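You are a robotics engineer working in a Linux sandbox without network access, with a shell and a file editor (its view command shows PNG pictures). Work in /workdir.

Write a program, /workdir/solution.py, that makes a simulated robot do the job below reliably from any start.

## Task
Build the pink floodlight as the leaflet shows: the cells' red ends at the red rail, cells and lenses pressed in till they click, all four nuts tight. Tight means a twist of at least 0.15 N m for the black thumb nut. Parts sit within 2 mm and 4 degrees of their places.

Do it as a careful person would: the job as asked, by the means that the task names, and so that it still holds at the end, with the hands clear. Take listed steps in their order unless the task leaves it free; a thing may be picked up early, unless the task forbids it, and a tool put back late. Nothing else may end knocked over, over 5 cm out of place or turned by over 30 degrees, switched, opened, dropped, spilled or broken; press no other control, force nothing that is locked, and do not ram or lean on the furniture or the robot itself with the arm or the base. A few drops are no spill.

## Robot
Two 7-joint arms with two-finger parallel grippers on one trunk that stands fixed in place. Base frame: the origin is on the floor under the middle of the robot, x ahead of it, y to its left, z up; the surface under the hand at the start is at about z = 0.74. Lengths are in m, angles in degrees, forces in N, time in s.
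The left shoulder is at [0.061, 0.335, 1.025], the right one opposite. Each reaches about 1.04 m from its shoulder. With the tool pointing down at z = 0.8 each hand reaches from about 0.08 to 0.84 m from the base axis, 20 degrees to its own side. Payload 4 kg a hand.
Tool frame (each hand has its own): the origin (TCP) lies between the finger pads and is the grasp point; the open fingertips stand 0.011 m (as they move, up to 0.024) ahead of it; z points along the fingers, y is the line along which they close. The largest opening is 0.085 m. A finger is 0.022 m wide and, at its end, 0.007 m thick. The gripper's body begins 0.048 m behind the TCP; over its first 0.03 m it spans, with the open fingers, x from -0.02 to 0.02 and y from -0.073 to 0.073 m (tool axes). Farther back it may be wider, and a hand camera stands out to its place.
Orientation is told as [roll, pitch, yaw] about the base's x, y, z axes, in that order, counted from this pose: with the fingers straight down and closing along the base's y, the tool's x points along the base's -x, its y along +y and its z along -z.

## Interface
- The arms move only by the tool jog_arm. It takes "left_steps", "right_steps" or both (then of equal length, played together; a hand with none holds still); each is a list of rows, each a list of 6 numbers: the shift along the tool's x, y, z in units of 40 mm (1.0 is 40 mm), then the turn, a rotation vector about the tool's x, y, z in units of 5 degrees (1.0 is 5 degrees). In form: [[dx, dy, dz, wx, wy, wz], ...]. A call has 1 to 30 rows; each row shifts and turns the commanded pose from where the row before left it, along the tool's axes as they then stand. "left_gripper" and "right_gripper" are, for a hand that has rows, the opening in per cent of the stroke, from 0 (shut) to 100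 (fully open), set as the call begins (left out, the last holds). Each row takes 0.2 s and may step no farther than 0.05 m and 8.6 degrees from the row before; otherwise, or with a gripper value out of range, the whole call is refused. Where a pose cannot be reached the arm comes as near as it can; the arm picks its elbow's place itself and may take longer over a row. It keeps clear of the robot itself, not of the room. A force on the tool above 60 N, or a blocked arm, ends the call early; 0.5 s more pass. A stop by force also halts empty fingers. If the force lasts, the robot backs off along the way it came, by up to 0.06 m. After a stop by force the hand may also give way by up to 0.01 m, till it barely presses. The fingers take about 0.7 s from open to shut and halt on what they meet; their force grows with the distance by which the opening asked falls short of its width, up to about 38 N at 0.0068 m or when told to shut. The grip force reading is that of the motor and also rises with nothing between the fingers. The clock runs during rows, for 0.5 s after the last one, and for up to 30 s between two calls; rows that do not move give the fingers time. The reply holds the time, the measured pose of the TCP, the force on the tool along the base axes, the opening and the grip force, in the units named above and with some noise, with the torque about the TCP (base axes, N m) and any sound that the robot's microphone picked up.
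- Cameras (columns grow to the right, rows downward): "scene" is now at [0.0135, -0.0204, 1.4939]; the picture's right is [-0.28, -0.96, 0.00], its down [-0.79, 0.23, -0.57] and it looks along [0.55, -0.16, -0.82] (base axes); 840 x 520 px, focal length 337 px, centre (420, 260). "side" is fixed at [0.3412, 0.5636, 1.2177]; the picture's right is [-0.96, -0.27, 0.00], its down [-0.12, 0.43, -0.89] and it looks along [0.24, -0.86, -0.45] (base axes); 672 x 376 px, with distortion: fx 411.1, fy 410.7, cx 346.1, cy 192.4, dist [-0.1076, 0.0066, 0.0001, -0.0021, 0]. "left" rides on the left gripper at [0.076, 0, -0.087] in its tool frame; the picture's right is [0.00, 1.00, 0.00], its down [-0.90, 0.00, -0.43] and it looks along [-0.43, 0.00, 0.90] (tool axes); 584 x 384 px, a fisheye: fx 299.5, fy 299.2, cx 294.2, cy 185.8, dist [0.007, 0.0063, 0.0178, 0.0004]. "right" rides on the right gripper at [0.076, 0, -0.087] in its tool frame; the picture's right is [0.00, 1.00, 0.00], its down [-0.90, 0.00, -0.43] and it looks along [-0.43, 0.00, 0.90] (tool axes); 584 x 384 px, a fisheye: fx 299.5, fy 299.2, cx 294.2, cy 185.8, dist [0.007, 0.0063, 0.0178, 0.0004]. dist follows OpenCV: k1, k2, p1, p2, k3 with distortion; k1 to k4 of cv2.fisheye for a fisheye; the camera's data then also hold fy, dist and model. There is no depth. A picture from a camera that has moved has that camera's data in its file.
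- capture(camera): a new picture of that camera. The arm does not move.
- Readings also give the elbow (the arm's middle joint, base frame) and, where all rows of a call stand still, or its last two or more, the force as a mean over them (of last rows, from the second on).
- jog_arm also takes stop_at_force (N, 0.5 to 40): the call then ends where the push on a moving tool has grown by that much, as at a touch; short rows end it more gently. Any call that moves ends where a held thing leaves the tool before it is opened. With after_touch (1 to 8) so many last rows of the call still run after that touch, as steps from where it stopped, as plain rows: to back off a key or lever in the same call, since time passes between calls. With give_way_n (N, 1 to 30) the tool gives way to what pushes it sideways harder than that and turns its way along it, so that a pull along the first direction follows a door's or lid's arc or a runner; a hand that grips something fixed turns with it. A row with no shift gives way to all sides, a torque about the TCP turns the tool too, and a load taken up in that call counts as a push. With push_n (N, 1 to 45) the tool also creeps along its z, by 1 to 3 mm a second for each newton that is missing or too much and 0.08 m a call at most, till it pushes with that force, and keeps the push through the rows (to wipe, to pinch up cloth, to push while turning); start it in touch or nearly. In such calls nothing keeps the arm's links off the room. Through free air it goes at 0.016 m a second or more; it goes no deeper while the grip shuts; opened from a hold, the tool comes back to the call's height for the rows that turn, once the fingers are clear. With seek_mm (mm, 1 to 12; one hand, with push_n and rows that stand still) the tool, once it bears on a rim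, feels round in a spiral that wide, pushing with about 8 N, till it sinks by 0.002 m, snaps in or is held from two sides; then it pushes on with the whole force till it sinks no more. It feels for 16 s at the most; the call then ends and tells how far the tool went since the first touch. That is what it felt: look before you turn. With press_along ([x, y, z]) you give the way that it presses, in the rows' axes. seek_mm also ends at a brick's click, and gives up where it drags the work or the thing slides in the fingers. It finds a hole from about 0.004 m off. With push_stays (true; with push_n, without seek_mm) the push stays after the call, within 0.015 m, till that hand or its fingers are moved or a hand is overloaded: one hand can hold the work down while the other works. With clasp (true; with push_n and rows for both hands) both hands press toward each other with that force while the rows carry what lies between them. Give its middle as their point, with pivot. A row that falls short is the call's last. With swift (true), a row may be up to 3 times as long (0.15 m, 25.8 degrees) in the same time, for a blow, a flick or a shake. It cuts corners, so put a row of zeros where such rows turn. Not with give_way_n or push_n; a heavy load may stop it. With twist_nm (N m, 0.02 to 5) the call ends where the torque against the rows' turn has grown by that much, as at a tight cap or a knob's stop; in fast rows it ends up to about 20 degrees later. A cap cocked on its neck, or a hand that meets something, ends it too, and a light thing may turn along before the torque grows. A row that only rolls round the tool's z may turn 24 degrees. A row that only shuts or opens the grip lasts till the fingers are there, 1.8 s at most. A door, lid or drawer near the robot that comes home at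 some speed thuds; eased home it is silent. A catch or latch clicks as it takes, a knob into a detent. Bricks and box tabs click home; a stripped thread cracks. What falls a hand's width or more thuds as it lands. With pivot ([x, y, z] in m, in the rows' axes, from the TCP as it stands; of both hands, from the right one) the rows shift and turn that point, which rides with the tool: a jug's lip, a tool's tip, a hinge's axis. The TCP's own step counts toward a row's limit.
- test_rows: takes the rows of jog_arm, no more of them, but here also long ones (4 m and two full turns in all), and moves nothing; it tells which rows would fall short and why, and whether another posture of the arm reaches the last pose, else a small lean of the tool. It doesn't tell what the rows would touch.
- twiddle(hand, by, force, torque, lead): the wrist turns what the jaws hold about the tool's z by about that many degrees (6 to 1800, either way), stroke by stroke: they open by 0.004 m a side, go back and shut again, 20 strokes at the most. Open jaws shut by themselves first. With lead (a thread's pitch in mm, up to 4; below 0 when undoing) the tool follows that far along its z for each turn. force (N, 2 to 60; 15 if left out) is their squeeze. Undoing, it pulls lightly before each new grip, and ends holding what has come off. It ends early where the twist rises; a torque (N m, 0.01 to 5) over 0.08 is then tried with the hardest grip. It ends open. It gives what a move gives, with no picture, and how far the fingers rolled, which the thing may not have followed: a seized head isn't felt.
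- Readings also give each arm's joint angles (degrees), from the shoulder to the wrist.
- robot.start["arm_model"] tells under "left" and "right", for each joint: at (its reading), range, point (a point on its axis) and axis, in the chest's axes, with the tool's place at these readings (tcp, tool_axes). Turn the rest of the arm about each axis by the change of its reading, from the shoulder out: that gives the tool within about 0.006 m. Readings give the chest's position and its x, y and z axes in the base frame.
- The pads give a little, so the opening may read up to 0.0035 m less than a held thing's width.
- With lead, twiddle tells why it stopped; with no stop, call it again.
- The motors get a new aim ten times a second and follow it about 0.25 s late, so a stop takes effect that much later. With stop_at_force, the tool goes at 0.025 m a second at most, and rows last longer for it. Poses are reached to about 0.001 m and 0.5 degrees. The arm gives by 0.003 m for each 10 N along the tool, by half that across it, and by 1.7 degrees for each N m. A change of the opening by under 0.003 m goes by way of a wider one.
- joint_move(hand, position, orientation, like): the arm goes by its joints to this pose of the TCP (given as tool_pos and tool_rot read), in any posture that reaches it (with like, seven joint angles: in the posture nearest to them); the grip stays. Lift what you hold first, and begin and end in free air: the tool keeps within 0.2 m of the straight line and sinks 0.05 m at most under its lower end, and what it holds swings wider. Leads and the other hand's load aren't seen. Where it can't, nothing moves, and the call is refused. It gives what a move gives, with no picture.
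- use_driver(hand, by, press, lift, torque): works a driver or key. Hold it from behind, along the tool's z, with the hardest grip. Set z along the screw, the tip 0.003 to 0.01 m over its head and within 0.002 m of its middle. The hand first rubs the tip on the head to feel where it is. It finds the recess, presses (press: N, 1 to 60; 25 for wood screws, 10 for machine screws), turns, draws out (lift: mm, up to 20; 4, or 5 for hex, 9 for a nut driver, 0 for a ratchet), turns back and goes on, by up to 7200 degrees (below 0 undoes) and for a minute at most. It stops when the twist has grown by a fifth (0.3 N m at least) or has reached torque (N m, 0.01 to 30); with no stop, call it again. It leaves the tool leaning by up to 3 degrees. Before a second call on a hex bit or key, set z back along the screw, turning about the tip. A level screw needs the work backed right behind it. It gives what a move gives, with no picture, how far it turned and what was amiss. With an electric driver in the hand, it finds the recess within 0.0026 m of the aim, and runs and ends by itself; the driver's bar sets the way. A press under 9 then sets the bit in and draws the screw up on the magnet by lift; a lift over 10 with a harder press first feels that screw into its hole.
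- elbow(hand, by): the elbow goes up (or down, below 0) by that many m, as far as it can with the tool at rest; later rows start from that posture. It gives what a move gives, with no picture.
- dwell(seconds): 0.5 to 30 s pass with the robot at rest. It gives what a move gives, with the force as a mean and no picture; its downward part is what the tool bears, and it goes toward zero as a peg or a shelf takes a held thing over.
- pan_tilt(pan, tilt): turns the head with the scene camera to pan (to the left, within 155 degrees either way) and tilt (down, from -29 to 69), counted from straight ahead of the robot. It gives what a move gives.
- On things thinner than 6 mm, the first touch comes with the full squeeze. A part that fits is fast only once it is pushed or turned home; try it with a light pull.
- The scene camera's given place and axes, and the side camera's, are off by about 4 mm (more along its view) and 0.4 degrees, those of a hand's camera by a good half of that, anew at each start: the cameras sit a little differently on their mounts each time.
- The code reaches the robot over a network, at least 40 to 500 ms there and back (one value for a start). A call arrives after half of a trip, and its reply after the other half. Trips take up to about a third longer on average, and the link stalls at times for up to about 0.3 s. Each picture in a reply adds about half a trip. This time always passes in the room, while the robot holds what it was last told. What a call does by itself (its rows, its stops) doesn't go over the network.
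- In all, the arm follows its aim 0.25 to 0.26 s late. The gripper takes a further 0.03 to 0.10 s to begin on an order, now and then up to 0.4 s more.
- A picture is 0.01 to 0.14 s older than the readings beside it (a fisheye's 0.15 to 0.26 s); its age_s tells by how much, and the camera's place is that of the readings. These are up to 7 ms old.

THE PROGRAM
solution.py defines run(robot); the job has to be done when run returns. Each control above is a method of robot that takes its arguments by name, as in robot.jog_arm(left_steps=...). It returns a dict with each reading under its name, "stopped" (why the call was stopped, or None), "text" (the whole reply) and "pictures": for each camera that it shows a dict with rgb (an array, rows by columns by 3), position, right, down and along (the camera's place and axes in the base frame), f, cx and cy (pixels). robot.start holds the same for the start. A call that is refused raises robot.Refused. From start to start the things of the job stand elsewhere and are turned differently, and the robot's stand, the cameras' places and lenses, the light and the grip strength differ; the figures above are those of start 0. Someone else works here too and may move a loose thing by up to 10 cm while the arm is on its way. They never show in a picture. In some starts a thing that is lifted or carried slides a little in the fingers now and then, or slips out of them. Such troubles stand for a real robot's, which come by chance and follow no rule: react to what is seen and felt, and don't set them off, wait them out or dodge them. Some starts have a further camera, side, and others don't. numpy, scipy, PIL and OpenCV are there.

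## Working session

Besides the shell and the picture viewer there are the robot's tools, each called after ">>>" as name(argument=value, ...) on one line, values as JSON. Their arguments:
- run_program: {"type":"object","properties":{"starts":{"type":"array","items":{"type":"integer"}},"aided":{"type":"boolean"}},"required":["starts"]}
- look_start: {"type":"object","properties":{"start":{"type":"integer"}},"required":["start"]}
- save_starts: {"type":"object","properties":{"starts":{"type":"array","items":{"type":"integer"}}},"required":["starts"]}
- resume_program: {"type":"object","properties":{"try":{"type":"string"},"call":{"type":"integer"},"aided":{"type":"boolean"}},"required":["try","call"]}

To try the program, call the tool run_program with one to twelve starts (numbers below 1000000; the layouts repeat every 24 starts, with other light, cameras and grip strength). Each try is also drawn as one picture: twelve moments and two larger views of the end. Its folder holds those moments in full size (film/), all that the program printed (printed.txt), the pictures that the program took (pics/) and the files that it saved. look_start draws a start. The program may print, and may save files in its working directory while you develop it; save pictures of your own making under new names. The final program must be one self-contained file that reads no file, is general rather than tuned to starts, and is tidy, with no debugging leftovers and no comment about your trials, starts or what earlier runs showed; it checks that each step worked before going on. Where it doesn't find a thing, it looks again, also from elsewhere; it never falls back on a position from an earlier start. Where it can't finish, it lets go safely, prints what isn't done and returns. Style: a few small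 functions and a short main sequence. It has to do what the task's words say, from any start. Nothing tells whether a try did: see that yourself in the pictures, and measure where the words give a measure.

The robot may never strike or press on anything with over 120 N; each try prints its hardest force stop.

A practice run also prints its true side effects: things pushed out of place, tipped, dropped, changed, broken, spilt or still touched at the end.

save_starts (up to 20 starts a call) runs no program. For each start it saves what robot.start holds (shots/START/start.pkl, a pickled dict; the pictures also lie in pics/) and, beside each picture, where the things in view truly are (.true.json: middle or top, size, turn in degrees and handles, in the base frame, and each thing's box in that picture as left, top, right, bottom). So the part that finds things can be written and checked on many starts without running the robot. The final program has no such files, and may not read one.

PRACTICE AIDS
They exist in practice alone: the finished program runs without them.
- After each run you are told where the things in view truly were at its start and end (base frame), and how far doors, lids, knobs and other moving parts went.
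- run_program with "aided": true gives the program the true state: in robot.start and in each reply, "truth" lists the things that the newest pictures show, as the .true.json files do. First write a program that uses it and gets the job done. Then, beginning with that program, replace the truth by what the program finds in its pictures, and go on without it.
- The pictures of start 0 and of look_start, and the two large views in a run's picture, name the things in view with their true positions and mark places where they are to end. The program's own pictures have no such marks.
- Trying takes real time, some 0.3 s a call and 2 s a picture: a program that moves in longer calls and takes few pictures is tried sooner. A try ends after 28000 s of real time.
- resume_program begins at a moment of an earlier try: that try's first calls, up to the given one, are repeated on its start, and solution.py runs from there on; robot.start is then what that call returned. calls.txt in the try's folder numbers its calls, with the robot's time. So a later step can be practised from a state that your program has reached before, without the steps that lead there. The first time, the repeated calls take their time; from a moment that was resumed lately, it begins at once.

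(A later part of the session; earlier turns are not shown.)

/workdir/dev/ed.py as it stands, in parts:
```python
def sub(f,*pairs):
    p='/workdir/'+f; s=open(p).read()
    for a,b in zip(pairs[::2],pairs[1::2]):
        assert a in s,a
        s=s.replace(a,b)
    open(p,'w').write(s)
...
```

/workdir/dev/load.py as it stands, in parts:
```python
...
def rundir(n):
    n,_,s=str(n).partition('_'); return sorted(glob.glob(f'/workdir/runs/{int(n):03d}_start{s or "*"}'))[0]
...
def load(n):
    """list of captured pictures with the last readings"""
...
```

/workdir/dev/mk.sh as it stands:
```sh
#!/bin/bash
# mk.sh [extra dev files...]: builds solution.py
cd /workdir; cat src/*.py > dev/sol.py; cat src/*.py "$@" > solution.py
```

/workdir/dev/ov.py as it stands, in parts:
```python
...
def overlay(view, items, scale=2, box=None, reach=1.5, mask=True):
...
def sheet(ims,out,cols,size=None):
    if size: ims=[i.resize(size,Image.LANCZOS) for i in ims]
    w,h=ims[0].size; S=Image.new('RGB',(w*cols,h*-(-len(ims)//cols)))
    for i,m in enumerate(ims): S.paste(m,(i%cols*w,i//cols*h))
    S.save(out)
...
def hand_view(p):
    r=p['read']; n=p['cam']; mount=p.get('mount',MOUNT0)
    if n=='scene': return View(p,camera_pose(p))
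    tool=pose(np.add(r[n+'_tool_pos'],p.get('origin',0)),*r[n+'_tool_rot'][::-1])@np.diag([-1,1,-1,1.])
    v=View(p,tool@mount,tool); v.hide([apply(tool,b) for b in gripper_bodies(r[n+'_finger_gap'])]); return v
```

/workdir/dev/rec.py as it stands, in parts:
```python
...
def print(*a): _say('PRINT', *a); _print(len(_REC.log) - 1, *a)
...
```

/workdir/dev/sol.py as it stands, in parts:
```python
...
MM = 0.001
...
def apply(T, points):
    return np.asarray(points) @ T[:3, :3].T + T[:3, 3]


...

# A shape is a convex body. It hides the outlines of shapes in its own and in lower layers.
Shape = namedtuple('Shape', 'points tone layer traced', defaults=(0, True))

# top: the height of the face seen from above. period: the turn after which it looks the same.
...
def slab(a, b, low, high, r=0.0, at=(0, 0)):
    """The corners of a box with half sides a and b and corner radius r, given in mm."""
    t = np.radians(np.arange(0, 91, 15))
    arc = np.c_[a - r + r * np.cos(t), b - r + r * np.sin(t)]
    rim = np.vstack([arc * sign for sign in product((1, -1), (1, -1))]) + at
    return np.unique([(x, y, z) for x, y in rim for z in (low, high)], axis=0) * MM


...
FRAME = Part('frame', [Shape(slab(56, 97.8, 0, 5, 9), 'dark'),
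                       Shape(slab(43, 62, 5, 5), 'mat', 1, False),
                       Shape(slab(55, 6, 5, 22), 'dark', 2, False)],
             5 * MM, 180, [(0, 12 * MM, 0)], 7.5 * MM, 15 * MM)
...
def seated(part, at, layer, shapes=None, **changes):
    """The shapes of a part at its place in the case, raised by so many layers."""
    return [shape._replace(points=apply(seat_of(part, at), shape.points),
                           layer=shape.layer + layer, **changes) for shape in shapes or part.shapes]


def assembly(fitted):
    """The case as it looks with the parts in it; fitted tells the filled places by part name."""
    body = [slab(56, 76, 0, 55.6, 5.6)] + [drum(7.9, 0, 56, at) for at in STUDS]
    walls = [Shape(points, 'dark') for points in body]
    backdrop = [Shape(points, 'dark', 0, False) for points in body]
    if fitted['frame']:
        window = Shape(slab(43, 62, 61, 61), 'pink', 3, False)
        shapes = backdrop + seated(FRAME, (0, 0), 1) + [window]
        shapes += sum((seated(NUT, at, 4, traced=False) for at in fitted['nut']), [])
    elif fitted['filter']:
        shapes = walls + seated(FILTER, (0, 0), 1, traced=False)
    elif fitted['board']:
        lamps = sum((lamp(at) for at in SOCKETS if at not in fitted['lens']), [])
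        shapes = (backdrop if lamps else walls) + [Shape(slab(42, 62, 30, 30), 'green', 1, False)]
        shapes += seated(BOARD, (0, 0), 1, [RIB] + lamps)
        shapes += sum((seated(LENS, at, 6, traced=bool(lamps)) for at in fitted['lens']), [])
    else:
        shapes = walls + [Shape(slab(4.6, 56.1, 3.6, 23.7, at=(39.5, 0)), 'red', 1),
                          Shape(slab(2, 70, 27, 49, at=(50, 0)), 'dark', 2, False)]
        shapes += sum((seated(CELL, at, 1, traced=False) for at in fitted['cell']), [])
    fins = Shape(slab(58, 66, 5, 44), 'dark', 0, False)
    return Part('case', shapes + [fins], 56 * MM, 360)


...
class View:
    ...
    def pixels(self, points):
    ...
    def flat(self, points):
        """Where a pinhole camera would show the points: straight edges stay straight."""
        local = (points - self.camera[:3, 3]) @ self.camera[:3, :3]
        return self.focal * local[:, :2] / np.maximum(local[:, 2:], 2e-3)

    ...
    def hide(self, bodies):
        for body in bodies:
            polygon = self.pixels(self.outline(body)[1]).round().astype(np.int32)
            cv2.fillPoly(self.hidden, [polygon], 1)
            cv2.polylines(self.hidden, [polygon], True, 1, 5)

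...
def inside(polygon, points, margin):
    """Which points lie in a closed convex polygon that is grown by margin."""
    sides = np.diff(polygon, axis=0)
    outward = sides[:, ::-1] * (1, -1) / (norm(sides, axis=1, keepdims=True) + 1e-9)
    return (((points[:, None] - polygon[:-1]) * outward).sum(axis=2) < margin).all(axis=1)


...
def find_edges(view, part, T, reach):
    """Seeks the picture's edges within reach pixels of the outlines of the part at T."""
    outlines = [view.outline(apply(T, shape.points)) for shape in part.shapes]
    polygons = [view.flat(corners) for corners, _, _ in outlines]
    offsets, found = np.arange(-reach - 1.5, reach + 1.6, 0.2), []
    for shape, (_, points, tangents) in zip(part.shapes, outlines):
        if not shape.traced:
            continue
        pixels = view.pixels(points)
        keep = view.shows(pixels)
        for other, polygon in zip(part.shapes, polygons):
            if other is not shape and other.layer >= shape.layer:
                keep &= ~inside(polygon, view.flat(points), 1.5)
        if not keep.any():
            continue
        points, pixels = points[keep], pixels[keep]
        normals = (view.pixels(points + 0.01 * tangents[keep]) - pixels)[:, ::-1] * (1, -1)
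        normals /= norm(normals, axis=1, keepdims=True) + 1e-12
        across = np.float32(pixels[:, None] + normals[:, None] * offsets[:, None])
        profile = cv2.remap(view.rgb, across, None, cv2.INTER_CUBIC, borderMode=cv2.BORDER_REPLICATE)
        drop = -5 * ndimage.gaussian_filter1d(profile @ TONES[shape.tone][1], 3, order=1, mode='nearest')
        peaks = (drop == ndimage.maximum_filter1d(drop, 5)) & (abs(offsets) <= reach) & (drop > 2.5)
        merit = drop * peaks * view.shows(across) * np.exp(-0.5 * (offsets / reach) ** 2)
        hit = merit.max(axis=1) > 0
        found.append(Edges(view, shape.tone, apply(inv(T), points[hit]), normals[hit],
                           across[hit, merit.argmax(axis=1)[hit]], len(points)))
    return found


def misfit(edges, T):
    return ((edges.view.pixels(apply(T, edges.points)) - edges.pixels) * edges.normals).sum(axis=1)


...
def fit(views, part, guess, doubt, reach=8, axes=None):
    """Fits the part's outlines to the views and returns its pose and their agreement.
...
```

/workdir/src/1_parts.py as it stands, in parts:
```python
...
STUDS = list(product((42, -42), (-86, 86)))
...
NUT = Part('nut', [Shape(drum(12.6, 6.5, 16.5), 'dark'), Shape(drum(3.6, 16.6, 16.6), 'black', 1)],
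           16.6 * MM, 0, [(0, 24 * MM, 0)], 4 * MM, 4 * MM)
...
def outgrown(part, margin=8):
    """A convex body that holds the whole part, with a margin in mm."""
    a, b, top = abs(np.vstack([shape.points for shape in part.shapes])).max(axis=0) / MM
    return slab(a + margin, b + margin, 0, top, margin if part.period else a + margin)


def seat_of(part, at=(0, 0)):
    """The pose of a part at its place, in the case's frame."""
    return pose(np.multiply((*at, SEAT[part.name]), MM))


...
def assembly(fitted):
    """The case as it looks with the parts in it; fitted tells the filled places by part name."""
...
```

```bash
cd /workdir/dev && cp sol.py sol_old.py && python - <<'E'
from ed import *
sub('src/1_parts.py','''# A shape is a convex body. It hides the outlines of shapes in its own and in lower layers.
Shape = namedtuple('Shape', 'points tone layer traced', defaults=(0, True))''','''# A shape is a convex body. It hides the outlines of shapes in its own and in lower layers.
# The two mouths of a hole show only where they overlap.
Shape = namedtuple('Shape', 'points tone layer traced mouth', defaults=(0, True, False))''',
'''                       Shape(slab(43, 62, 5, 5), 'mat', 1, False),
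''','''                       *[Shape(slab(43, 62, z, z), 'mat', 1, mouth=True) for z in (0, 5)],
''',
'''        window = Shape(slab(43, 62, 61, 61), 'pink', 3, False)
        shapes = backdrop + seated(FRAME, (0, 0), 1) + [window]
''','''        shapes = backdrop + [shape._replace(tone='pink') if shape.mouth else shape
                             for shape in seated(FRAME, (0, 0), 0)]
''')
sub('src/2_vision.py','keep &= ~inside(polygon, view.flat(points), 1.5)','keep &= inside(polygon, view.flat(points), 1.5) == (shape.mouth and other.mouth)')
E
cd .. && dev/mk.sh dev/rec.py && cat > dev/t37.py <<'E'
from ov import *
from load import *
# window dims: residual per side in mm
for run in ('26_30','26_33','26_35','26_40'):
    pics,log=load(run); fits=pickle.load(open(rundir(run)+'/fits.pkl','rb'))
    for c,who,part,g,(T,q) in fits:
        if part[0]=='frame' and who in('examine','seen_in_place','take'):
            v=hand_view([p for p in pics if p['call']==c][0]); out={}
            for e in find_edges(v,FRAME,T,5):
                if e.tone!='mat' or not len(e.points): continue
                m=misfit(e,T)
                for p,mm,n in zip(e.points,m,e.normals):
                    ax=0 if abs(abs(p[0])-.043)<1e-4 else 1; d=np.zeros(3); d[ax]=np.sign(p[ax])*MM
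                    k=(v.pixels(apply(T,p+d))-v.pixels(apply(T,p)))@n
                    out.setdefault('xy'[ax]+'+-'[int(p[ax]<0)]+str(int(round(p[2]/MM))),[]).append(-mm/k)
            print(run,who,'%.2f'%q,{k:round(float(np.median(x)),1) for k,x in sorted(out.items())})
E
python dev/t37.py
```

```text
26_30 examine 0.95 {'x+0': -0.9, 'x-0': -1.3, 'x-5': -1.3, 'y+0': -0.7, 'y-0': -0.4}
26_30 take 0.81 {'x+0': 0.2, 'x-0': -1.7, 'x-5': -1.8, 'y+0': -1.6, 'y-0': 0.3}
26_30 seen_in_place 0.96 {'x+0': -0.7, 'x-0': -0.7, 'y+0': 0.6, 'y-0': 0.2}
26_30 take 0.62 {'x+5': -0.9, 'x-0': 0.4, 'y+0': 1.0, 'y-0': 0.7}
26_30 take 0.70 {'x+5': -1.7, 'x-0': 1.1, 'y+0': 1.0, 'y-0': 0.8}
26_33 examine 0.87 {'x+0': -1.4, 'x+5': -1.2, 'x-0': -0.4, 'y+0': -0.1, 'y-0': 0.2}
26_33 take 0.81 {'x+0': 1.9, 'y+0': 0.5, 'y-0': 0.6}
26_33 seen_in_place 0.97 {'x+0': -0.7, 'x-0': -0.7, 'y+0': 0.6, 'y-0': 0.5}
26_33 take 0.62 {'x+5': -0.3, 'x-0': 0.2, 'y+0': 1.0, 'y-0': 0.9}
26_33 take 0.53 {'x+5': -1.1, 'x-0': 0.8, 'y+0': 1.0, 'y-0': 0.6}
26_35 examine 0.84 {'x+0': -2.7, 'x+5': -1.9, 'x-0': 0.3, 'y+0': 0.2, 'y-0': -0.1}
26_35 take 0.90 {'x+0': 0.5, 'x-5': -1.7, 'y+0': 0.2, 'y-0': 0.5}
26_35 seen_in_place 1.00 {'x+0': -0.7, 'x-0': -0.7, 'y+0': 0.6, 'y-0': 0.5}
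26_35 take 0.51 {'x+5': -0.8, 'x-0': -0.1, 'y+0': 0.7, 'y-0': 0.5}
26_35 take 0.72 {'x+5': -1.9, 'x-0': 1.2, 'y+0': 0.7, 'y-0': 0.5}
26_40 examine 0.86 {'x+0': -1.4, 'x+5': -1.4, 'x-0': -0.6, 'y+0': 0.0, 'y-0': -0.1}
26_40 take 1.00 {'x+0': -0.1, 'x-0': -1.3, 'x-5': -1.1, 'y+0': 0.3, 'y-0': 0.4}
26_40 seen_in_place 0.98 {'x+0': -0.8, 'x-0': -0.8, 'y+0': 0.5, 'y-0': 0.3}
26_40 take 0.71 {'x+5': -1.5, 'x-0': 1.1, 'y+0': 0.8, 'y-0': 0.7}
26_40 take 0.60 {'x+5': -1.6, 'x-0': 0.9, 'y+0': 0.9, 'y-0': 0.9}
```

```bash
cd /workdir && sed -i "s/slab(43, 62, z, z)/slab(42.4, 62.4, z, z)/" src/1_parts.py && dev/mk.sh dev/rec.py && cat > dev/t38.py <<'E'
from ov import *
from load import *
import sys
old=[];new=[];qs=[];fr={}
for run in ['26_%d'%s for s in range(30,42)]:
    pics,log=load(run); fits=pickle.load(open(rundir(run)+'/fits.pkl','rb')); P={p['call']:p for p in pics}
    for i,(c,who,part,g,(T,q)) in enumerate(fits):
        if who=='track' and fits[i-1][1]=='regard' and fits[i-1][2][0]=='nut' and fits[i-1][0]==c:
            nxt=[f for j,f in enumerate(fits[i:-1]) if f[1]=='track' and fits[i+j+1][1]=='seen_in_place'][0]
            if nxt[0]-c>10: continue
            N=fits[i-2][4][0]; v=hand_view(P[c]); v.hide([apply(N,outgrown(NUT,1))]); R=nxt[4][0]
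            fitted=P[c]['state']['fitted']; at=seat_of(NUT,STUDS[len(fitted['nut'])])
            T2,q2=fit([v],assembly(fitted),g,(3,3,.1,.1,.1,3),6)
            old.append((inv(R@at)@T@at)[:2,3]/MM); new.append((inv(R@at)@T2@at)[:2,3]/MM); qs.append((q,q2))
        if part[0]=='frame' and who=='take':
            T2,q2=fit([hand_view(P[c])],FRAME,g,(1.5,1.5,.1,.1,.1,1))
            fr.setdefault(g[2,3]>.78,[]).append([*(inv(g)@T)[:2,3]/MM,*(inv(g)@T2)[:2,3]/MM,q,q2])
for a in (old,new): a=np.array(a); print(len(a),a.mean(0),a.std(0),abs(a).max(0))
print(np.min(qs,0),np.median(qs,0))
for k,a in fr.items(): a=np.array(a); print('take on case',k,len(a),'rms',np.sqrt((a[:,:4]**2).mean(0)),'qmin',a[:,4:].min(0),np.median(a[:,4:],0))
E
python dev/t38.py
```

```text
89 [0.04 0.04] [0.73 0.47] [2.86 1.64]
89 [-0.53  0.05] [0.62 0.6 ] [2.04 2.15]
[0.39 0.67] [0.82 0.83]
take on case False 12 rms [0.5  0.33 0.78 0.3 ] qmin [0.81 0.68] [0.9 0.8]
take on case True 20 rms [1.12 0.25 0.49 0.25] qmin [0.1  0.46] [0.64 0.73]
```

```bash
cd /workdir && cat > dev/t39.py <<'E'
from ov import *
from load import *
import sys
out={};ims=[]
for run in ['26_%d'%s for s in range(30,42)]:
    pics,log=load(run); fits=pickle.load(open(rundir(run)+'/fits.pkl','rb')); P={p['call']:p for p in pics}
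    for i,(c,who,part,g,(T,q)) in enumerate(fits):
        if who=='track' and fits[i-1][1]=='regard' and fits[i-1][2][0]=='nut' and fits[i-1][0]==c:
            nxt=[f for j,f in enumerate(fits[i:-1]) if f[1]=='track' and fits[i+j+1][1]=='seen_in_place'][0]
            if nxt[0]-c>8: continue
            N=fits[i-2][4][0]; v=hand_view(P[c]); v.hide([apply(N,outgrown(NUT,1))])
            fitted=P[c]['state']['fitted']; A=assembly(fitted); at=seat_of(NUT,STUDS[len(fitted['nut'])])
            A2=assembly({**fitted,'nut':STUDS[:len(fitted['nut'])+1]})
            R,_=fit([hand_view(P[nxt[0]])],A2,nxt[4][0],(3,3,.1,.1,.1,3),6)
            T2,q2=fit([v],A,g,(3,3,.1,.1,.1,3),6); d=(inv(R@at)@T2@at)[:2,3]/MM
            out.setdefault('d',[]).append([*d,*(inv(R@at)@nxt[4][0]@at)[:2,3]/MM,*(inv(R@at)@g@at)[:2,3]/MM])
            if norm(d)>1.3: ims.append(overlay(v,[(A,T2)],2)); print(run,c,d)
            for e in find_edges(v,A,R,4):
                if not len(e.points): continue
                m=misfit(e,R); cam=apply(inv(R),v.camera[:3,3]); half=(.0424,.0624) if e.tone=='pink' else (.056,.0978); acc={}
                for p,mm,n in zip(e.points,m,e.normals):
                    on=abs(abs(p[:2])-half)<1e-4
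                    if on.sum()!=1: continue
                    ax=on.argmax(); d=np.zeros(3); d[ax]=np.sign(p[ax])*MM
                    k=(v.pixels(apply(R,p+d))-v.pixels(apply(R,p)))@n
                    acc.setdefault(e.tone+'xy'[ax]+'+-'[int(p[ax]<0)]+str(int(round(p[2]/MM))),[]).append((-mm/k,(p-cam)[ax]*np.sign(p[ax])/(cam-p)[2]))
                for k,a in acc.items():
                    if len(a)>5: out.setdefault(k,[]).append(np.median(a,0))
a=np.array(out.pop('d')); print('held view, old ref, guess vs ref: mean',a.mean(0),'std',a.std(0))
for k,a in sorted(out.items()):
    a=np.array(a); print(k,len(a),'res %.2f +- %.2f tan %.2f'%(np.median(a[:,0]),a[:,0].std(),a[:,1].mean()))
if ims: sheet(ims[:4],'v/a.png',2,(640,420))
E
python dev/t39.py
```

```text
26_30 526 [-1.12 -0.73]
26_32 328 [-0.39  1.48]
26_33 377 [-2.06 -0.03]
26_34 327 [-1.29 -1.02]
26_34 393 [-1.66 -0.64]
26_38 411 [-1.54 -0.66]
26_40 329 [-1.71 -0.15]
26_40 354 [-1.8  -0.76]
held view, old ref, guess vs ref: mean [-0.57 -0.05  0.02 -0.02  0.1   0.03] std [0.64 0.54 0.05 0.03 0.82 0.62]
darkx+56 21 res -0.46 +- 0.42 tan -0.32
darkx+61 19 res 0.19 +- 0.28 tan 0.21
darkx-61 41 res -0.33 +- 0.53 tan 0.91
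darky+56 11 res -0.06 +- 0.26 tan -0.15
darky+61 31 res 0.09 +- 0.41 tan 0.98
darky-61 44 res -0.06 +- 0.52 tan 0.71
pinkx+56 23 res -0.05 +- 0.34 tan 0.11
pinkx+61 37 res -0.58 +- 0.35 tan -0.23
pinkx-56 45 res 0.91 +- 0.70 tan 0.73
pinky+56 31 res 1.02 +- 0.76 tan 0.71
pinky+61 22 res -0.45 +- 0.27 tan -0.24
pinky-56 30 res 1.10 +- 0.97 tan 0.69
pinky-61 12 res -0.39 +- 0.38 tan -0.03
```

```bash
cd /workdir && wc -l src/*.py && cat src/1_parts.py
```

```text
  230 src/1_parts.py
  258 src/2_vision.py
  255 src/3_arm.py
  497 src/4_job.py
 1240 total
"""Builds the pink floodlight: cells, lamp board, lenses, filter, frame, thumb nuts.

The head camera finds the parts roughly. The hand cameras, calibrated on the
lenses, measure them by fitting their outlines: on the bench, in the fingers
and in the case. Poses are 4x4 matrices in the base frame, in metres.
"""
from collections import namedtuple
from functools import lru_cache
from itertools import chain, islice, product, takewhile

import cv2
import numpy as np
from numpy.linalg import inv, norm
from scipy import ndimage
from scipy.optimize import least_squares
from scipy.spatial.transform import Rotation

MM = 0.001
UP = np.array([0.0, 0.0, 1.0])
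BENCH = 0.74                    # the height of the bench
TRAVEL = BENCH + 0.122          # the TCP's height on its way between places


class Failed(Exception):
    """A step did not work."""


# ---------------------------------------------------------------- geometry

def pose(place=(0, 0, 0), yaw=0.0, pitch=0.0, roll=0.0):
    T = np.eye(4)
    T[:3, :3] = Rotation.from_euler('xyz', [roll, pitch, yaw], degrees=True).as_matrix()
    T[:3, 3] = place
    return T


def nudge(x):
    """The small motion of x[:3] millimetres and the rotation vector x[3:6] in degrees."""
    T = np.eye(4)
    T[:3, :3] = cv2.Rodrigues(np.radians(np.array(x[3:6], float)))[0]
    T[:3, 3] = np.multiply(x[:3], MM)
    return T


def apply(T, points):
    return np.asarray(points) @ T[:3, :3].T + T[:3, 3]


def raised(T, height):
    return pose(height * UP) @ T


def above(T, height=TRAVEL):
    return raised(T, height - T[2, 3])


def foot(T):
    return above(T, BENCH)[:3, 3]


def turned(T, rotvec):
    """T turned about its own origin by a rotation vector in base axes (radians)."""
    T = T.copy()
    T[:3, :3] = cv2.Rodrigues(np.array(rotvec, float))[0] @ T[:3, :3]
    return T


def wrap(angle, period=360):
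    return (angle + period / 2) % period - period / 2


def heading(vector):
    return np.degrees(np.arctan2(vector[1], vector[0]))


def unit(vector):
    return vector / (norm(vector) + 1e-12)


def angle_between(a, b):
    return np.degrees(np.arccos(np.clip(unit(a) @ unit(b), -1, 1)))


def apart(A, B):
    """The level distance between two poses."""
    return norm(A[:2, 3] - B[:2, 3])


# ---------------------------------------------------------------- the parts

# A tone is a typical colour and the mix of r, g, b that drops at its outline.
GREY = np.array([1, 1, 1]) / 3
TONES = {'dark': ((50, 50, 54), -GREY), 'black': ((12, 12, 12), -1.5 * GREY),
         'dot': ((110, 130, 145), -GREY), 'glass': ((180, 198, 215), GREY),
         'white': ((205, 205, 200), GREY), 'steel': ((150, 150, 155), GREY),
         'mat': ((105, 120, 116), GREY), 'red': ((175, 40, 40), (1, -0.7, -0.1)),
         'pink': ((175, 55, 130), (0.7, -0.55, 0.1)), 'blue': ((45, 120, 185), (-0.7, 0, 0.7)),
         'green': ((45, 115, 65), (-1, 1, 0)), 'yellow': ((210, 180, 50), (0.3, 0.3, -0.8))}

# A shape is a convex body. It hides the outlines of shapes in its own and in lower layers.
# The two mouths of a hole show only where they overlap.
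Shape = namedtuple('Shape', 'points tone layer traced mouth', defaults=(0, True, False))

# top: the height of the face seen from above. period: the turn after which it looks the same.
# grips: (turn of the fingers' closing line from the part's y, width there, reluctance).
# floor: how low the fingertips may reach. entry: the height over its seat at which it
# first can touch. press: the force that clicks it in.
Part = namedtuple('Part', 'name shapes top period grips floor entry press',
                  defaults=((), 0, 0, 0))


def slab(a, b, low, high, r=0.0, at=(0, 0)):
    """The corners of a box with half sides a and b and corner radius r, given in mm."""
    t = np.radians(np.arange(0, 91, 15))
    arc = np.c_[a - r + r * np.cos(t), b - r + r * np.sin(t)]
    rim = np.vstack([arc * sign for sign in product((1, -1), (1, -1))]) + at
    return np.unique([(x, y, z) for x, y in rim for z in (low, high)], axis=0) * MM


def drum(r, low, high, at=(0, 0)):
    return slab(r, r, low, high, r, at)


def roller(r, start, end):
    """A cylinder that lies along x."""
    return apply(pose((0, 0, r * MM), pitch=90), drum(r, start, end))


BAYS = [(0, -38), (0, 38), (0, 0)]
SOCKETS = list(product((24, -24), (0, 40, -40)))
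STUDS = list(product((42, -42), (-86, 86)))
MIDDLE = [(0, 0)]
SEAT = {'cell': 8, 'board': 28, 'lens': 30, 'filter': 49, 'frame': 56, 'nut': 67}
THREAD_PITCH, THREAD_LENGTH = 1 * MM, 6 * MM


def lamp(at):
    return [Shape(drum(14, 2, 2, at), 'dark', 1, False), Shape(drum(7, 2.3, 2.3, at), 'white', 2),
            Shape(drum(2.8, 2.3, 2.3, at), 'yellow', 3)]


RIB = Shape(slab(6, 28, 2, 17), 'steel', 4, False)
CELL = Part('cell', [Shape(roller(8.8, -32.3, 17), 'blue'), Shape(roller(8.9, 18, 31), 'red')],
            12 * MM, 360, [(0, 18 * MM, 0)], 3 * MM, 18 * MM, 13)
BOARD = Part('board', [Shape(slab(47, 67, 0, 2, 3), 'green'), RIB, *sum(map(lamp, SOCKETS), [])],
             2 * MM, 180, [(90, 12 * MM, 0), (0, 56 * MM, 2)], 8.3 * MM, 29 * MM)
LENS = Part('lens', [Shape(drum(10.9, 16.8, 16.8), 'glass'), Shape(drum(3.4, 18.4, 18.4), 'dot', 1)],
            18.4 * MM, 0, [(0, 21.6 * MM, 0)], 8.7 * MM, 7 * MM, 10)
FILTER = Part('filter', [Shape(slab(51, 71, 0, 2.7, 3), 'pink')],
              3 * MM, 180, [(90, 6 * MM, 0), (0, 48 * MM, 2)], 4.3 * MM, 8 * MM)
FRAME = Part('frame', [Shape(slab(56, 97.8, 0, 5, 9), 'dark'),
                       *[Shape(slab(42.4, 62.4, z, z), 'mat', 1, mouth=True) for z in (0, 5)],
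                       Shape(slab(55, 6, 5, 22), 'dark', 2, False)],
             5 * MM, 180, [(0, 12 * MM, 0)], 7.5 * MM, 15 * MM)
NUT = Part('nut', [Shape(drum(12.6, 6.5, 16.5), 'dark'), Shape(drum(3.6, 16.6, 16.6), 'black', 1)],
           16.6 * MM, 0, [(0, 24 * MM, 0)], 4 * MM, 4 * MM)


def extent(part):
    return max(norm(shape.points[:, :2], axis=1).max() for shape in part.shapes)


def is_plate(part):
    """Whether the part is large enough to hide the case."""
    return extent(part) > 0.05


def rolled(T, angle):
    """The pose of a cell at T after a turn about its own axis."""
    return T @ pose(9 * MM * UP, roll=angle) @ pose(-9 * MM * UP)


def outgrown(part, margin=8):
    """A convex body that holds the whole part, with a margin in mm."""
    a, b, top = abs(np.vstack([shape.points for shape in part.shapes])).max(axis=0) / MM
    return slab(a + margin, b + margin, 0, top, margin if part.period else a + margin)


def seat_of(part, at=(0, 0)):
    """The pose of a part at its place, in the case's frame."""
    return pose(np.multiply((*at, SEAT[part.name]), MM))


def seated(part, at, layer, shapes=None, **changes):
    """The shapes of a part at its place in the case, raised by so many layers."""
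    return [shape._replace(points=apply(seat_of(part, at), shape.points),
                           layer=shape.layer + layer, **changes) for shape in shapes or part.shapes]


def assembly(fitted):
    """The case as it looks with the parts in it; fitted tells the filled places by part name."""
    body = [slab(56, 76, 0, 55.6, 5.6)] + [drum(7.9, 0, 56, at) for at in STUDS]
    walls = [Shape(points, 'dark') for points in body]
    backdrop = [Shape(points, 'dark', 0, False) for points in body]
    if fitted['frame']:
        shapes = backdrop + [shape._replace(tone='pink') if shape.mouth else shape
                             for shape in seated(FRAME, (0, 0), 0)]
        shapes += sum((seated(NUT, at, 4, traced=False) for at in fitted['nut']), [])
    elif fitted['filter']:
        shapes = walls + seated(FILTER, (0, 0), 1, traced=False)
    elif fitted['board']:
        lamps = sum((lamp(at) for at in SOCKETS if at not in fitted['lens']), [])
        shapes = (backdrop if lamps else walls) + [Shape(slab(42, 62, 30, 30), 'green', 1, False)]
        shapes += seated(BOARD, (0, 0), 1, [RIB] + lamps)
        shapes += sum((seated(LENS, at, 6, traced=bool(lamps)) for at in fitted['lens']), [])
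    else:
        shapes = walls + [Shape(slab(4.6, 56.1, 3.6, 23.7, at=(39.5, 0)), 'red', 1),
                          Shape(slab(2, 70, 27, 49, at=(50, 0)), 'dark', 2, False)]
        shapes += sum((seated(CELL, at, 1, traced=False) for at in fitted['cell']), [])
    fins = Shape(slab(58, 66, 5, 44), 'dark', 0, False)
    return Part('case', shapes + [fins], 56 * MM, 360)


def tip_length(gap):
    """How far the fingertips stand ahead of the TCP at this opening."""
    return np.interp(gap, [0.02, 0.04, 0.06, 0.085], [0.0242, 0.0225, 0.0186, 0.011])


def gripper_bodies(gap):
    """The fingers, their links and the palm as convex bodies in the tool frame."""
    g, tip = gap / 2 / MM, tip_length(gap) / MM
    pad = slab(11, 3.5, tip - 38, tip - 1, at=(0, g + 4))
    back = np.vstack([slab(7, 2, tip - 8, tip - 8, at=(0, g + 8)),
                      slab(7, 5, tip - 40, tip - 20, at=(0, g + 11))])
    links = np.vstack([slab(17, 12, tip - 52, tip - 43, at=(0, g + 21)),
                       slab(19, 26, -70, -70, at=(0, 40))])
    side = [pad, back, links]
    return side + [body * (1, -1, 1) for body in side] + [slab(36, 45, -80, -68)]
```

```bash
cd /workdir && cat src/2_vision.py
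```

```text
# ---------------------------------------------------------------- seeing

def camera_pose(picture):
    T = np.eye(4)
    T[:3] = np.column_stack([picture[key] for key in ('right', 'down', 'along', 'position')])
    return T


class View:
    """A picture, the pose of its camera and a mask of what is hidden in it."""

    def __init__(self, picture, camera, tool=None):
        self.rgb = np.asarray(picture['rgb'], np.float32)
        self.camera, self.tool = camera, tool
        self.focal = np.array([picture['f'], picture.get('fy', picture['f'])])
        self.centre = np.array([picture['cx'], picture['cy']])
        self.fisheye = picture.get('model') == 'fisheye'
        self.dist = picture.get('dist', np.zeros(5))
        self.hidden = np.zeros(self.rgb.shape[:2], np.uint8)

    def pixels(self, points):
        local = (np.asarray(points) - self.camera[:3, 3]) @ self.camera[:3, :3]
        side, depth = norm(local[..., :2], axis=-1) + 1e-12, np.maximum(local[..., 2], 1e-3)
        if self.fisheye:
            r, terms = np.arctan2(side, depth), self.dist
        else:
            r, terms = side / depth, self.dist[:2]
        r = r * (1 + sum(k * r ** (2 * i + 2) for i, k in enumerate(terms)))
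        return self.centre + self.focal * local[..., :2] * (r / side)[..., None]

    def flat(self, points):
        """Where a pinhole camera would show the points: straight edges stay straight."""
        local = (points - self.camera[:3, 3]) @ self.camera[:3, :3]
        return self.focal * local[:, :2] / np.maximum(local[:, 2:], 2e-3)

    def outline(self, body):
        """The corners on the outline of a convex body, points along it, and their tangents."""
        order = cv2.convexHull(self.flat(body).astype(np.float32), returnPoints=False)[:, 0]
        corners = body[np.append(order, order[0])]
        run = np.r_[0, np.cumsum(norm(np.diff(self.pixels(corners), axis=0), axis=1) + 1e-6)]
        count = int(np.clip(run[-1] / 4, 20, 300))
        at = np.interp((np.arange(count) + 0.5) / count * run[-1], run, np.arange(len(run)))
        tangents = np.diff(corners, axis=0)[at.astype(int)]
        return corners, corners[at.astype(int)] + tangents * (at % 1)[:, None], tangents

    def hide(self, bodies):
        for body in bodies:
            polygon = self.pixels(self.outline(body)[1]).round().astype(np.int32)
            cv2.fillPoly(self.hidden, [polygon], 1)
            cv2.polylines(self.hidden, [polygon], True, 1, 5)

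    def shows(self, pixels):
        pixels = np.float32(pixels).reshape(-1, pixels.shape[-2], 2)
        clear = np.pad(1 - self.hidden[3:-3, 3:-3], 3)
        return cv2.remap(clear, pixels, None, cv2.INTER_NEAREST).squeeze() > 0

    def from_above(self, middle, span, step):
        """The picture laid onto a level plane: its colours, places and what is in view."""
        x, y = [np.arange(-half, half, step) for half in np.broadcast_to(span, 2)]
        places = np.stack(np.meshgrid(x, y, [0.0], indexing='ij'), -1)[:, :, 0] + middle
        pixels = np.float32(self.pixels(places))
        blur = max(0.3, 0.4 * step * self.focal[0] / norm(middle - self.camera[:3, 3]))
        rgb = cv2.remap(cv2.GaussianBlur(self.rgb, (0, 0), blur), pixels, None, cv2.INTER_LINEAR)
        return rgb, places, self.shows(pixels)


def contrasts(rgb):
    """Brightness and two colour differences, on a scale that the light's strength only shifts."""
    mix = [[0.33, 1.0, -0.6], [0.34, -1.0, -0.6], [0.33, 0.0, 1.2]]
    return np.float32(np.log(np.float32(rgb) + 20) @ mix)


def sketch(part, yaw, slant, step):
    """The part on the mat, as View.from_above shows it to a camera that looks along slant."""
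    half = int((extent(part) + 7 * MM) / step)
    image = np.full((6 * half + 3, 6 * half + 3, 3), TONES['mat'][0], np.uint8)
    for shape in sorted(part.shapes, key=lambda shape: shape.layer):
        points = apply(pose(yaw=yaw), shape.points)
        level = points[:, :2] - (points[:, 2:] - part.top) * slant[:2] / slant[2]
        corners = np.int32((level[:, ::-1] / step * 3 + 3 * half + 1).round())
        cv2.fillConvexPoly(image, cv2.convexHull(corners), TONES[shape.tone][0])
    return cv2.resize(image, (2 * half + 1,) * 2, interpolation=cv2.INTER_AREA)


def likeness(image, model, mask):
    """How well the masked model correlates with the image at each place; faint matches count less."""
    def sweep(image, kernel=np.float32(mask)):
        return cv2.matchTemplate(image, kernel, cv2.TM_CCORR)

    model = (model - model[mask].mean(axis=0)) * mask[..., None]
    match, power = sweep(image, model), (model ** 2).sum()
    spread = sweep((image ** 2).sum(axis=-1)) - sum(sweep(one) ** 2 for one in cv2.split(image)) / mask.sum()
    return match / np.sqrt(power * np.maximum(spread, power / 4))


def detect(view, part, place, span, least=0.45):
    """Rough poses of all that looks like the part within span of a place: [(score, pose)], best first."""
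    size = extent(part)
    step = np.clip(size / 20, 1.2 * MM, 3 * MM)
    slant = place + part.top * UP - view.camera[:3, 3]
    rgb, places, seen = view.from_above(place + part.top * UP, np.add(span, size + 0.01), step)
    if not seen.any():
        return []
    rgb[~seen] = np.median(rgb[seen], axis=0)
    image, blur = contrasts(rgb), max(0.5, 0.8 * norm(slant) / view.focal[0] / step)
    yaws, scores = np.arange(0, max(part.period, 1), 6), []
    for yaw in yaws:
        drawing = sketch(part, yaw, slant, step)
        near = ndimage.distance_transform_edt((drawing == drawing[0, 0]).all(axis=-1)) < 9 * MM / step
        model = contrasts(cv2.GaussianBlur(drawing, (0, 0), blur))
        scores.append(np.pad(likeness(image, model, near), len(model) // 2))
    best, turn, found = np.max(scores, axis=0), np.argmax(scores, axis=0), []
    best[(abs(places - place)[..., :2] > span).any(axis=-1)] = 0
    while best.max() > least and len(found) < 12:
        at = np.unravel_index(best.argmax(), best.shape)
        found.append((best[at], pose(places[at] - part.top * UP, yaws[turn[at]])))
        best[norm(places - places[at], axis=-1) < max(0.018, 0.6 * size)] = 0
    return found


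def inside(polygon, points, margin):
    """Which points lie in a closed convex polygon that is grown by margin."""
    sides = np.diff(polygon, axis=0)
    outward = sides[:, ::-1] * (1, -1) / (norm(sides, axis=1, keepdims=True) + 1e-9)
    return (((points[:, None] - polygon[:-1]) * outward).sum(axis=2) < margin).all(axis=1)


Edges = namedtuple('Edges', 'view tone points normals pixels sought')


def find_edges(view, part, T, reach):
    """Seeks the picture's edges within reach pixels of the outlines of the part at T."""
    outlines = [view.outline(apply(T, shape.points)) for shape in part.shapes]
    polygons = [view.flat(corners) for corners, _, _ in outlines]
    offsets, found = np.arange(-reach - 1.5, reach + 1.6, 0.2), []
    for shape, (_, points, tangents) in zip(part.shapes, outlines):
        if not shape.traced:
            continue
        pixels = view.pixels(points)
        keep = view.shows(pixels)
        for other, polygon in zip(part.shapes, polygons):
            if other is not shape and other.layer >= shape.layer:
                keep &= inside(polygon, view.flat(points), 1.5) == (shape.mouth and other.mouth)
        if not keep.any():
            continue
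        points, pixels = points[keep], pixels[keep]
        normals = (view.pixels(points + 0.01 * tangents[keep]) - pixels)[:, ::-1] * (1, -1)
        normals /= norm(normals, axis=1, keepdims=True) + 1e-12
        across = np.float32(pixels[:, None] + normals[:, None] * offsets[:, None])
        profile = cv2.remap(view.rgb, across, None, cv2.INTER_CUBIC, borderMode=cv2.BORDER_REPLICATE)
        drop = -5 * ndimage.gaussian_filter1d(profile @ TONES[shape.tone][1], 3, order=1, mode='nearest')
        peaks = (drop == ndimage.maximum_filter1d(drop, 5)) & (abs(offsets) <= reach) & (drop > 2.5)
        merit = drop * peaks * view.shows(across) * np.exp(-0.5 * (offsets / reach) ** 2)
        hit = merit.max(axis=1) > 0
        found.append(Edges(view, shape.tone, apply(inv(T), points[hit]), normals[hit],
                           across[hit, merit.argmax(axis=1)[hit]], len(points)))
    return found


def misfit(edges, T):
    return ((edges.view.pixels(apply(T, edges.points)) - edges.pixels) * edges.normals).sum(axis=1)


def agreement(found, T):
    """The share of the outlines at which the pictures show an edge; each tone counts alike."""
    shares = []
    for tone in {edges.tone for edges in found}:
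        alike = [edges for edges in found if edges.tone == tone]
        met = sum((abs(misfit(edges, T)) < 1.0).sum() for edges in alike)
        shares.append(met / max(10, sum(edges.sought for edges in alike)))
    return np.mean(shares) if shares else 0.0


def fit(views, part, guess, doubt, reach=8, axes=None):
    """Fits the part's outlines to the views and returns its pose and their agreement.

    doubt tells how far the guess may be off along and about the given axes (mm, degrees).
    """
    axes = guess if axes is None else axes
    local, scale, x = inv(axes) @ guess, np.append(doubt, 0.3), np.zeros(7)

    def posed(x):
        return axes @ nudge(x * scale) @ local

    def errors(x):
        return np.concatenate([misfit(edges, posed(x)) for edges in found]) + x[6] * scale[6]

    for radius in (reach, max(2, 0.6 * reach), max(2, 0.3 * reach), 1.5):
        found = [edges for view in views for edges in find_edges(view, part, posed(x), radius)]
        if sum(len(edges.points) for edges in found) < 8:
            return guess, 0.0
        now = errors(x)
        slopes = np.column_stack([(errors(x + 1e-3 * d) - now) / 1e-3 for d in np.eye(7)])
        change = np.zeros(7)
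        for width in np.geomspace(radius, radius / 4, 8):
            weights = 1 / (1 + ((now + slopes @ change) / width) ** 2) / (0.1 + 0.003 * len(now))
            change = -np.linalg.solve(slopes.T * weights @ slopes + np.eye(7), slopes.T * weights @ now + x)
        x = x + change
    return posed(x), agreement(found, posed(x))


LYING = (5, 5, 0.1, 0.1, 0.1, 5)       # doubts for a part that lies flat
TRAY = 10 * MM                          # the height at which cells rest on their tray


def measure(views, part, guess):
    """Fits a part that lies on the mat; a cell may also rest on its tray or lean on it."""
    if part is not CELL:
        return fit(views, part, guess, LYING)
    T, _ = fit(views, part, guess, (5, 5, 4, 0, 6, 5))
    slope = T[2, 0] if abs(T[2, 0]) > 0.07 else 0.0
    lift = 32.3 * MM * abs(slope)
    rest = np.clip(round((T[2, 3] - lift - BENCH) / TRAY), 0, 1) * TRAY
    T = pose(foot(T) + (rest + lift) * UP, heading(T[:3, 0]), -np.degrees(np.arcsin(slope)))
    return fit(views, part, T, (3, 3, 0.1 + 5 * abs(slope), 0, 10 * abs(slope), 2), 5)


def distinct(fits, least=0.6):
    """The poses of the good ones among the fits, each thing once, best first."""
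    found = []
    for T, quality in sorted(fits, key=lambda result: -result[1]):
        if quality > least and all(apart(T, other) > 0.017 for other in found):
            found.append(T)
    return found


def recognise(view, part, place, span):
    """The fitted poses of all parts of this kind that lie on the mat within span of a place."""
    return distinct(measure([view], part, rough) for _, rough in detect(view, part, place, span, 0.35))


def recognise_fallen(views, part, place, span):
    """As recognise, but from several views, for parts that may lie tilted or on top of things."""
    fits = []
    for height in (0, 0.02, 0.04, 0.06):
        for _, T in detect(views[0], part, place + height * UP, span, 0.3):
            for reach in (min(24, extent(part) / MM), 12, 6):
                T, quality = fit(views, part, T, (10, 10, 15, 10 * (part is not CELL), 10, 10), reach)
            fits.append((T, quality))
    return distinct(fits, 0.6 if is_plate(part) else 0.82)


def clearance_map(view, middle, span, step, ignore=()):
    """For each place on the bench, the distance to the nearest thing that is not bare mat.

    ignore lists bodies that are taken to be bare mat.
    """
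    rgb, places, seen = view.from_above(middle, span, step)
    image = contrasts(cv2.GaussianBlur(rgb, (0, 0), 0.8))
    greyish = seen & (norm(image[..., 1:] - contrasts(TONES['mat'][0])[1:], axis=-1) < 0.2)
    off = image - np.median(image[greyish if greyish.any() else seen], axis=0)
    bare = ~seen | (abs(off[..., 0]) < 0.33) & (norm(off[..., 1:], axis=-1) < 0.12)
    for body in ignore:
        polygon = view.flat(view.outline(body)[0])
        bare |= inside(polygon, view.flat(places.reshape(-1, 3)), 0).reshape(bare.shape)
    return places, ndimage.distance_transform_edt(np.pad(bare, 1))[1:-1, 1:-1] * step
```

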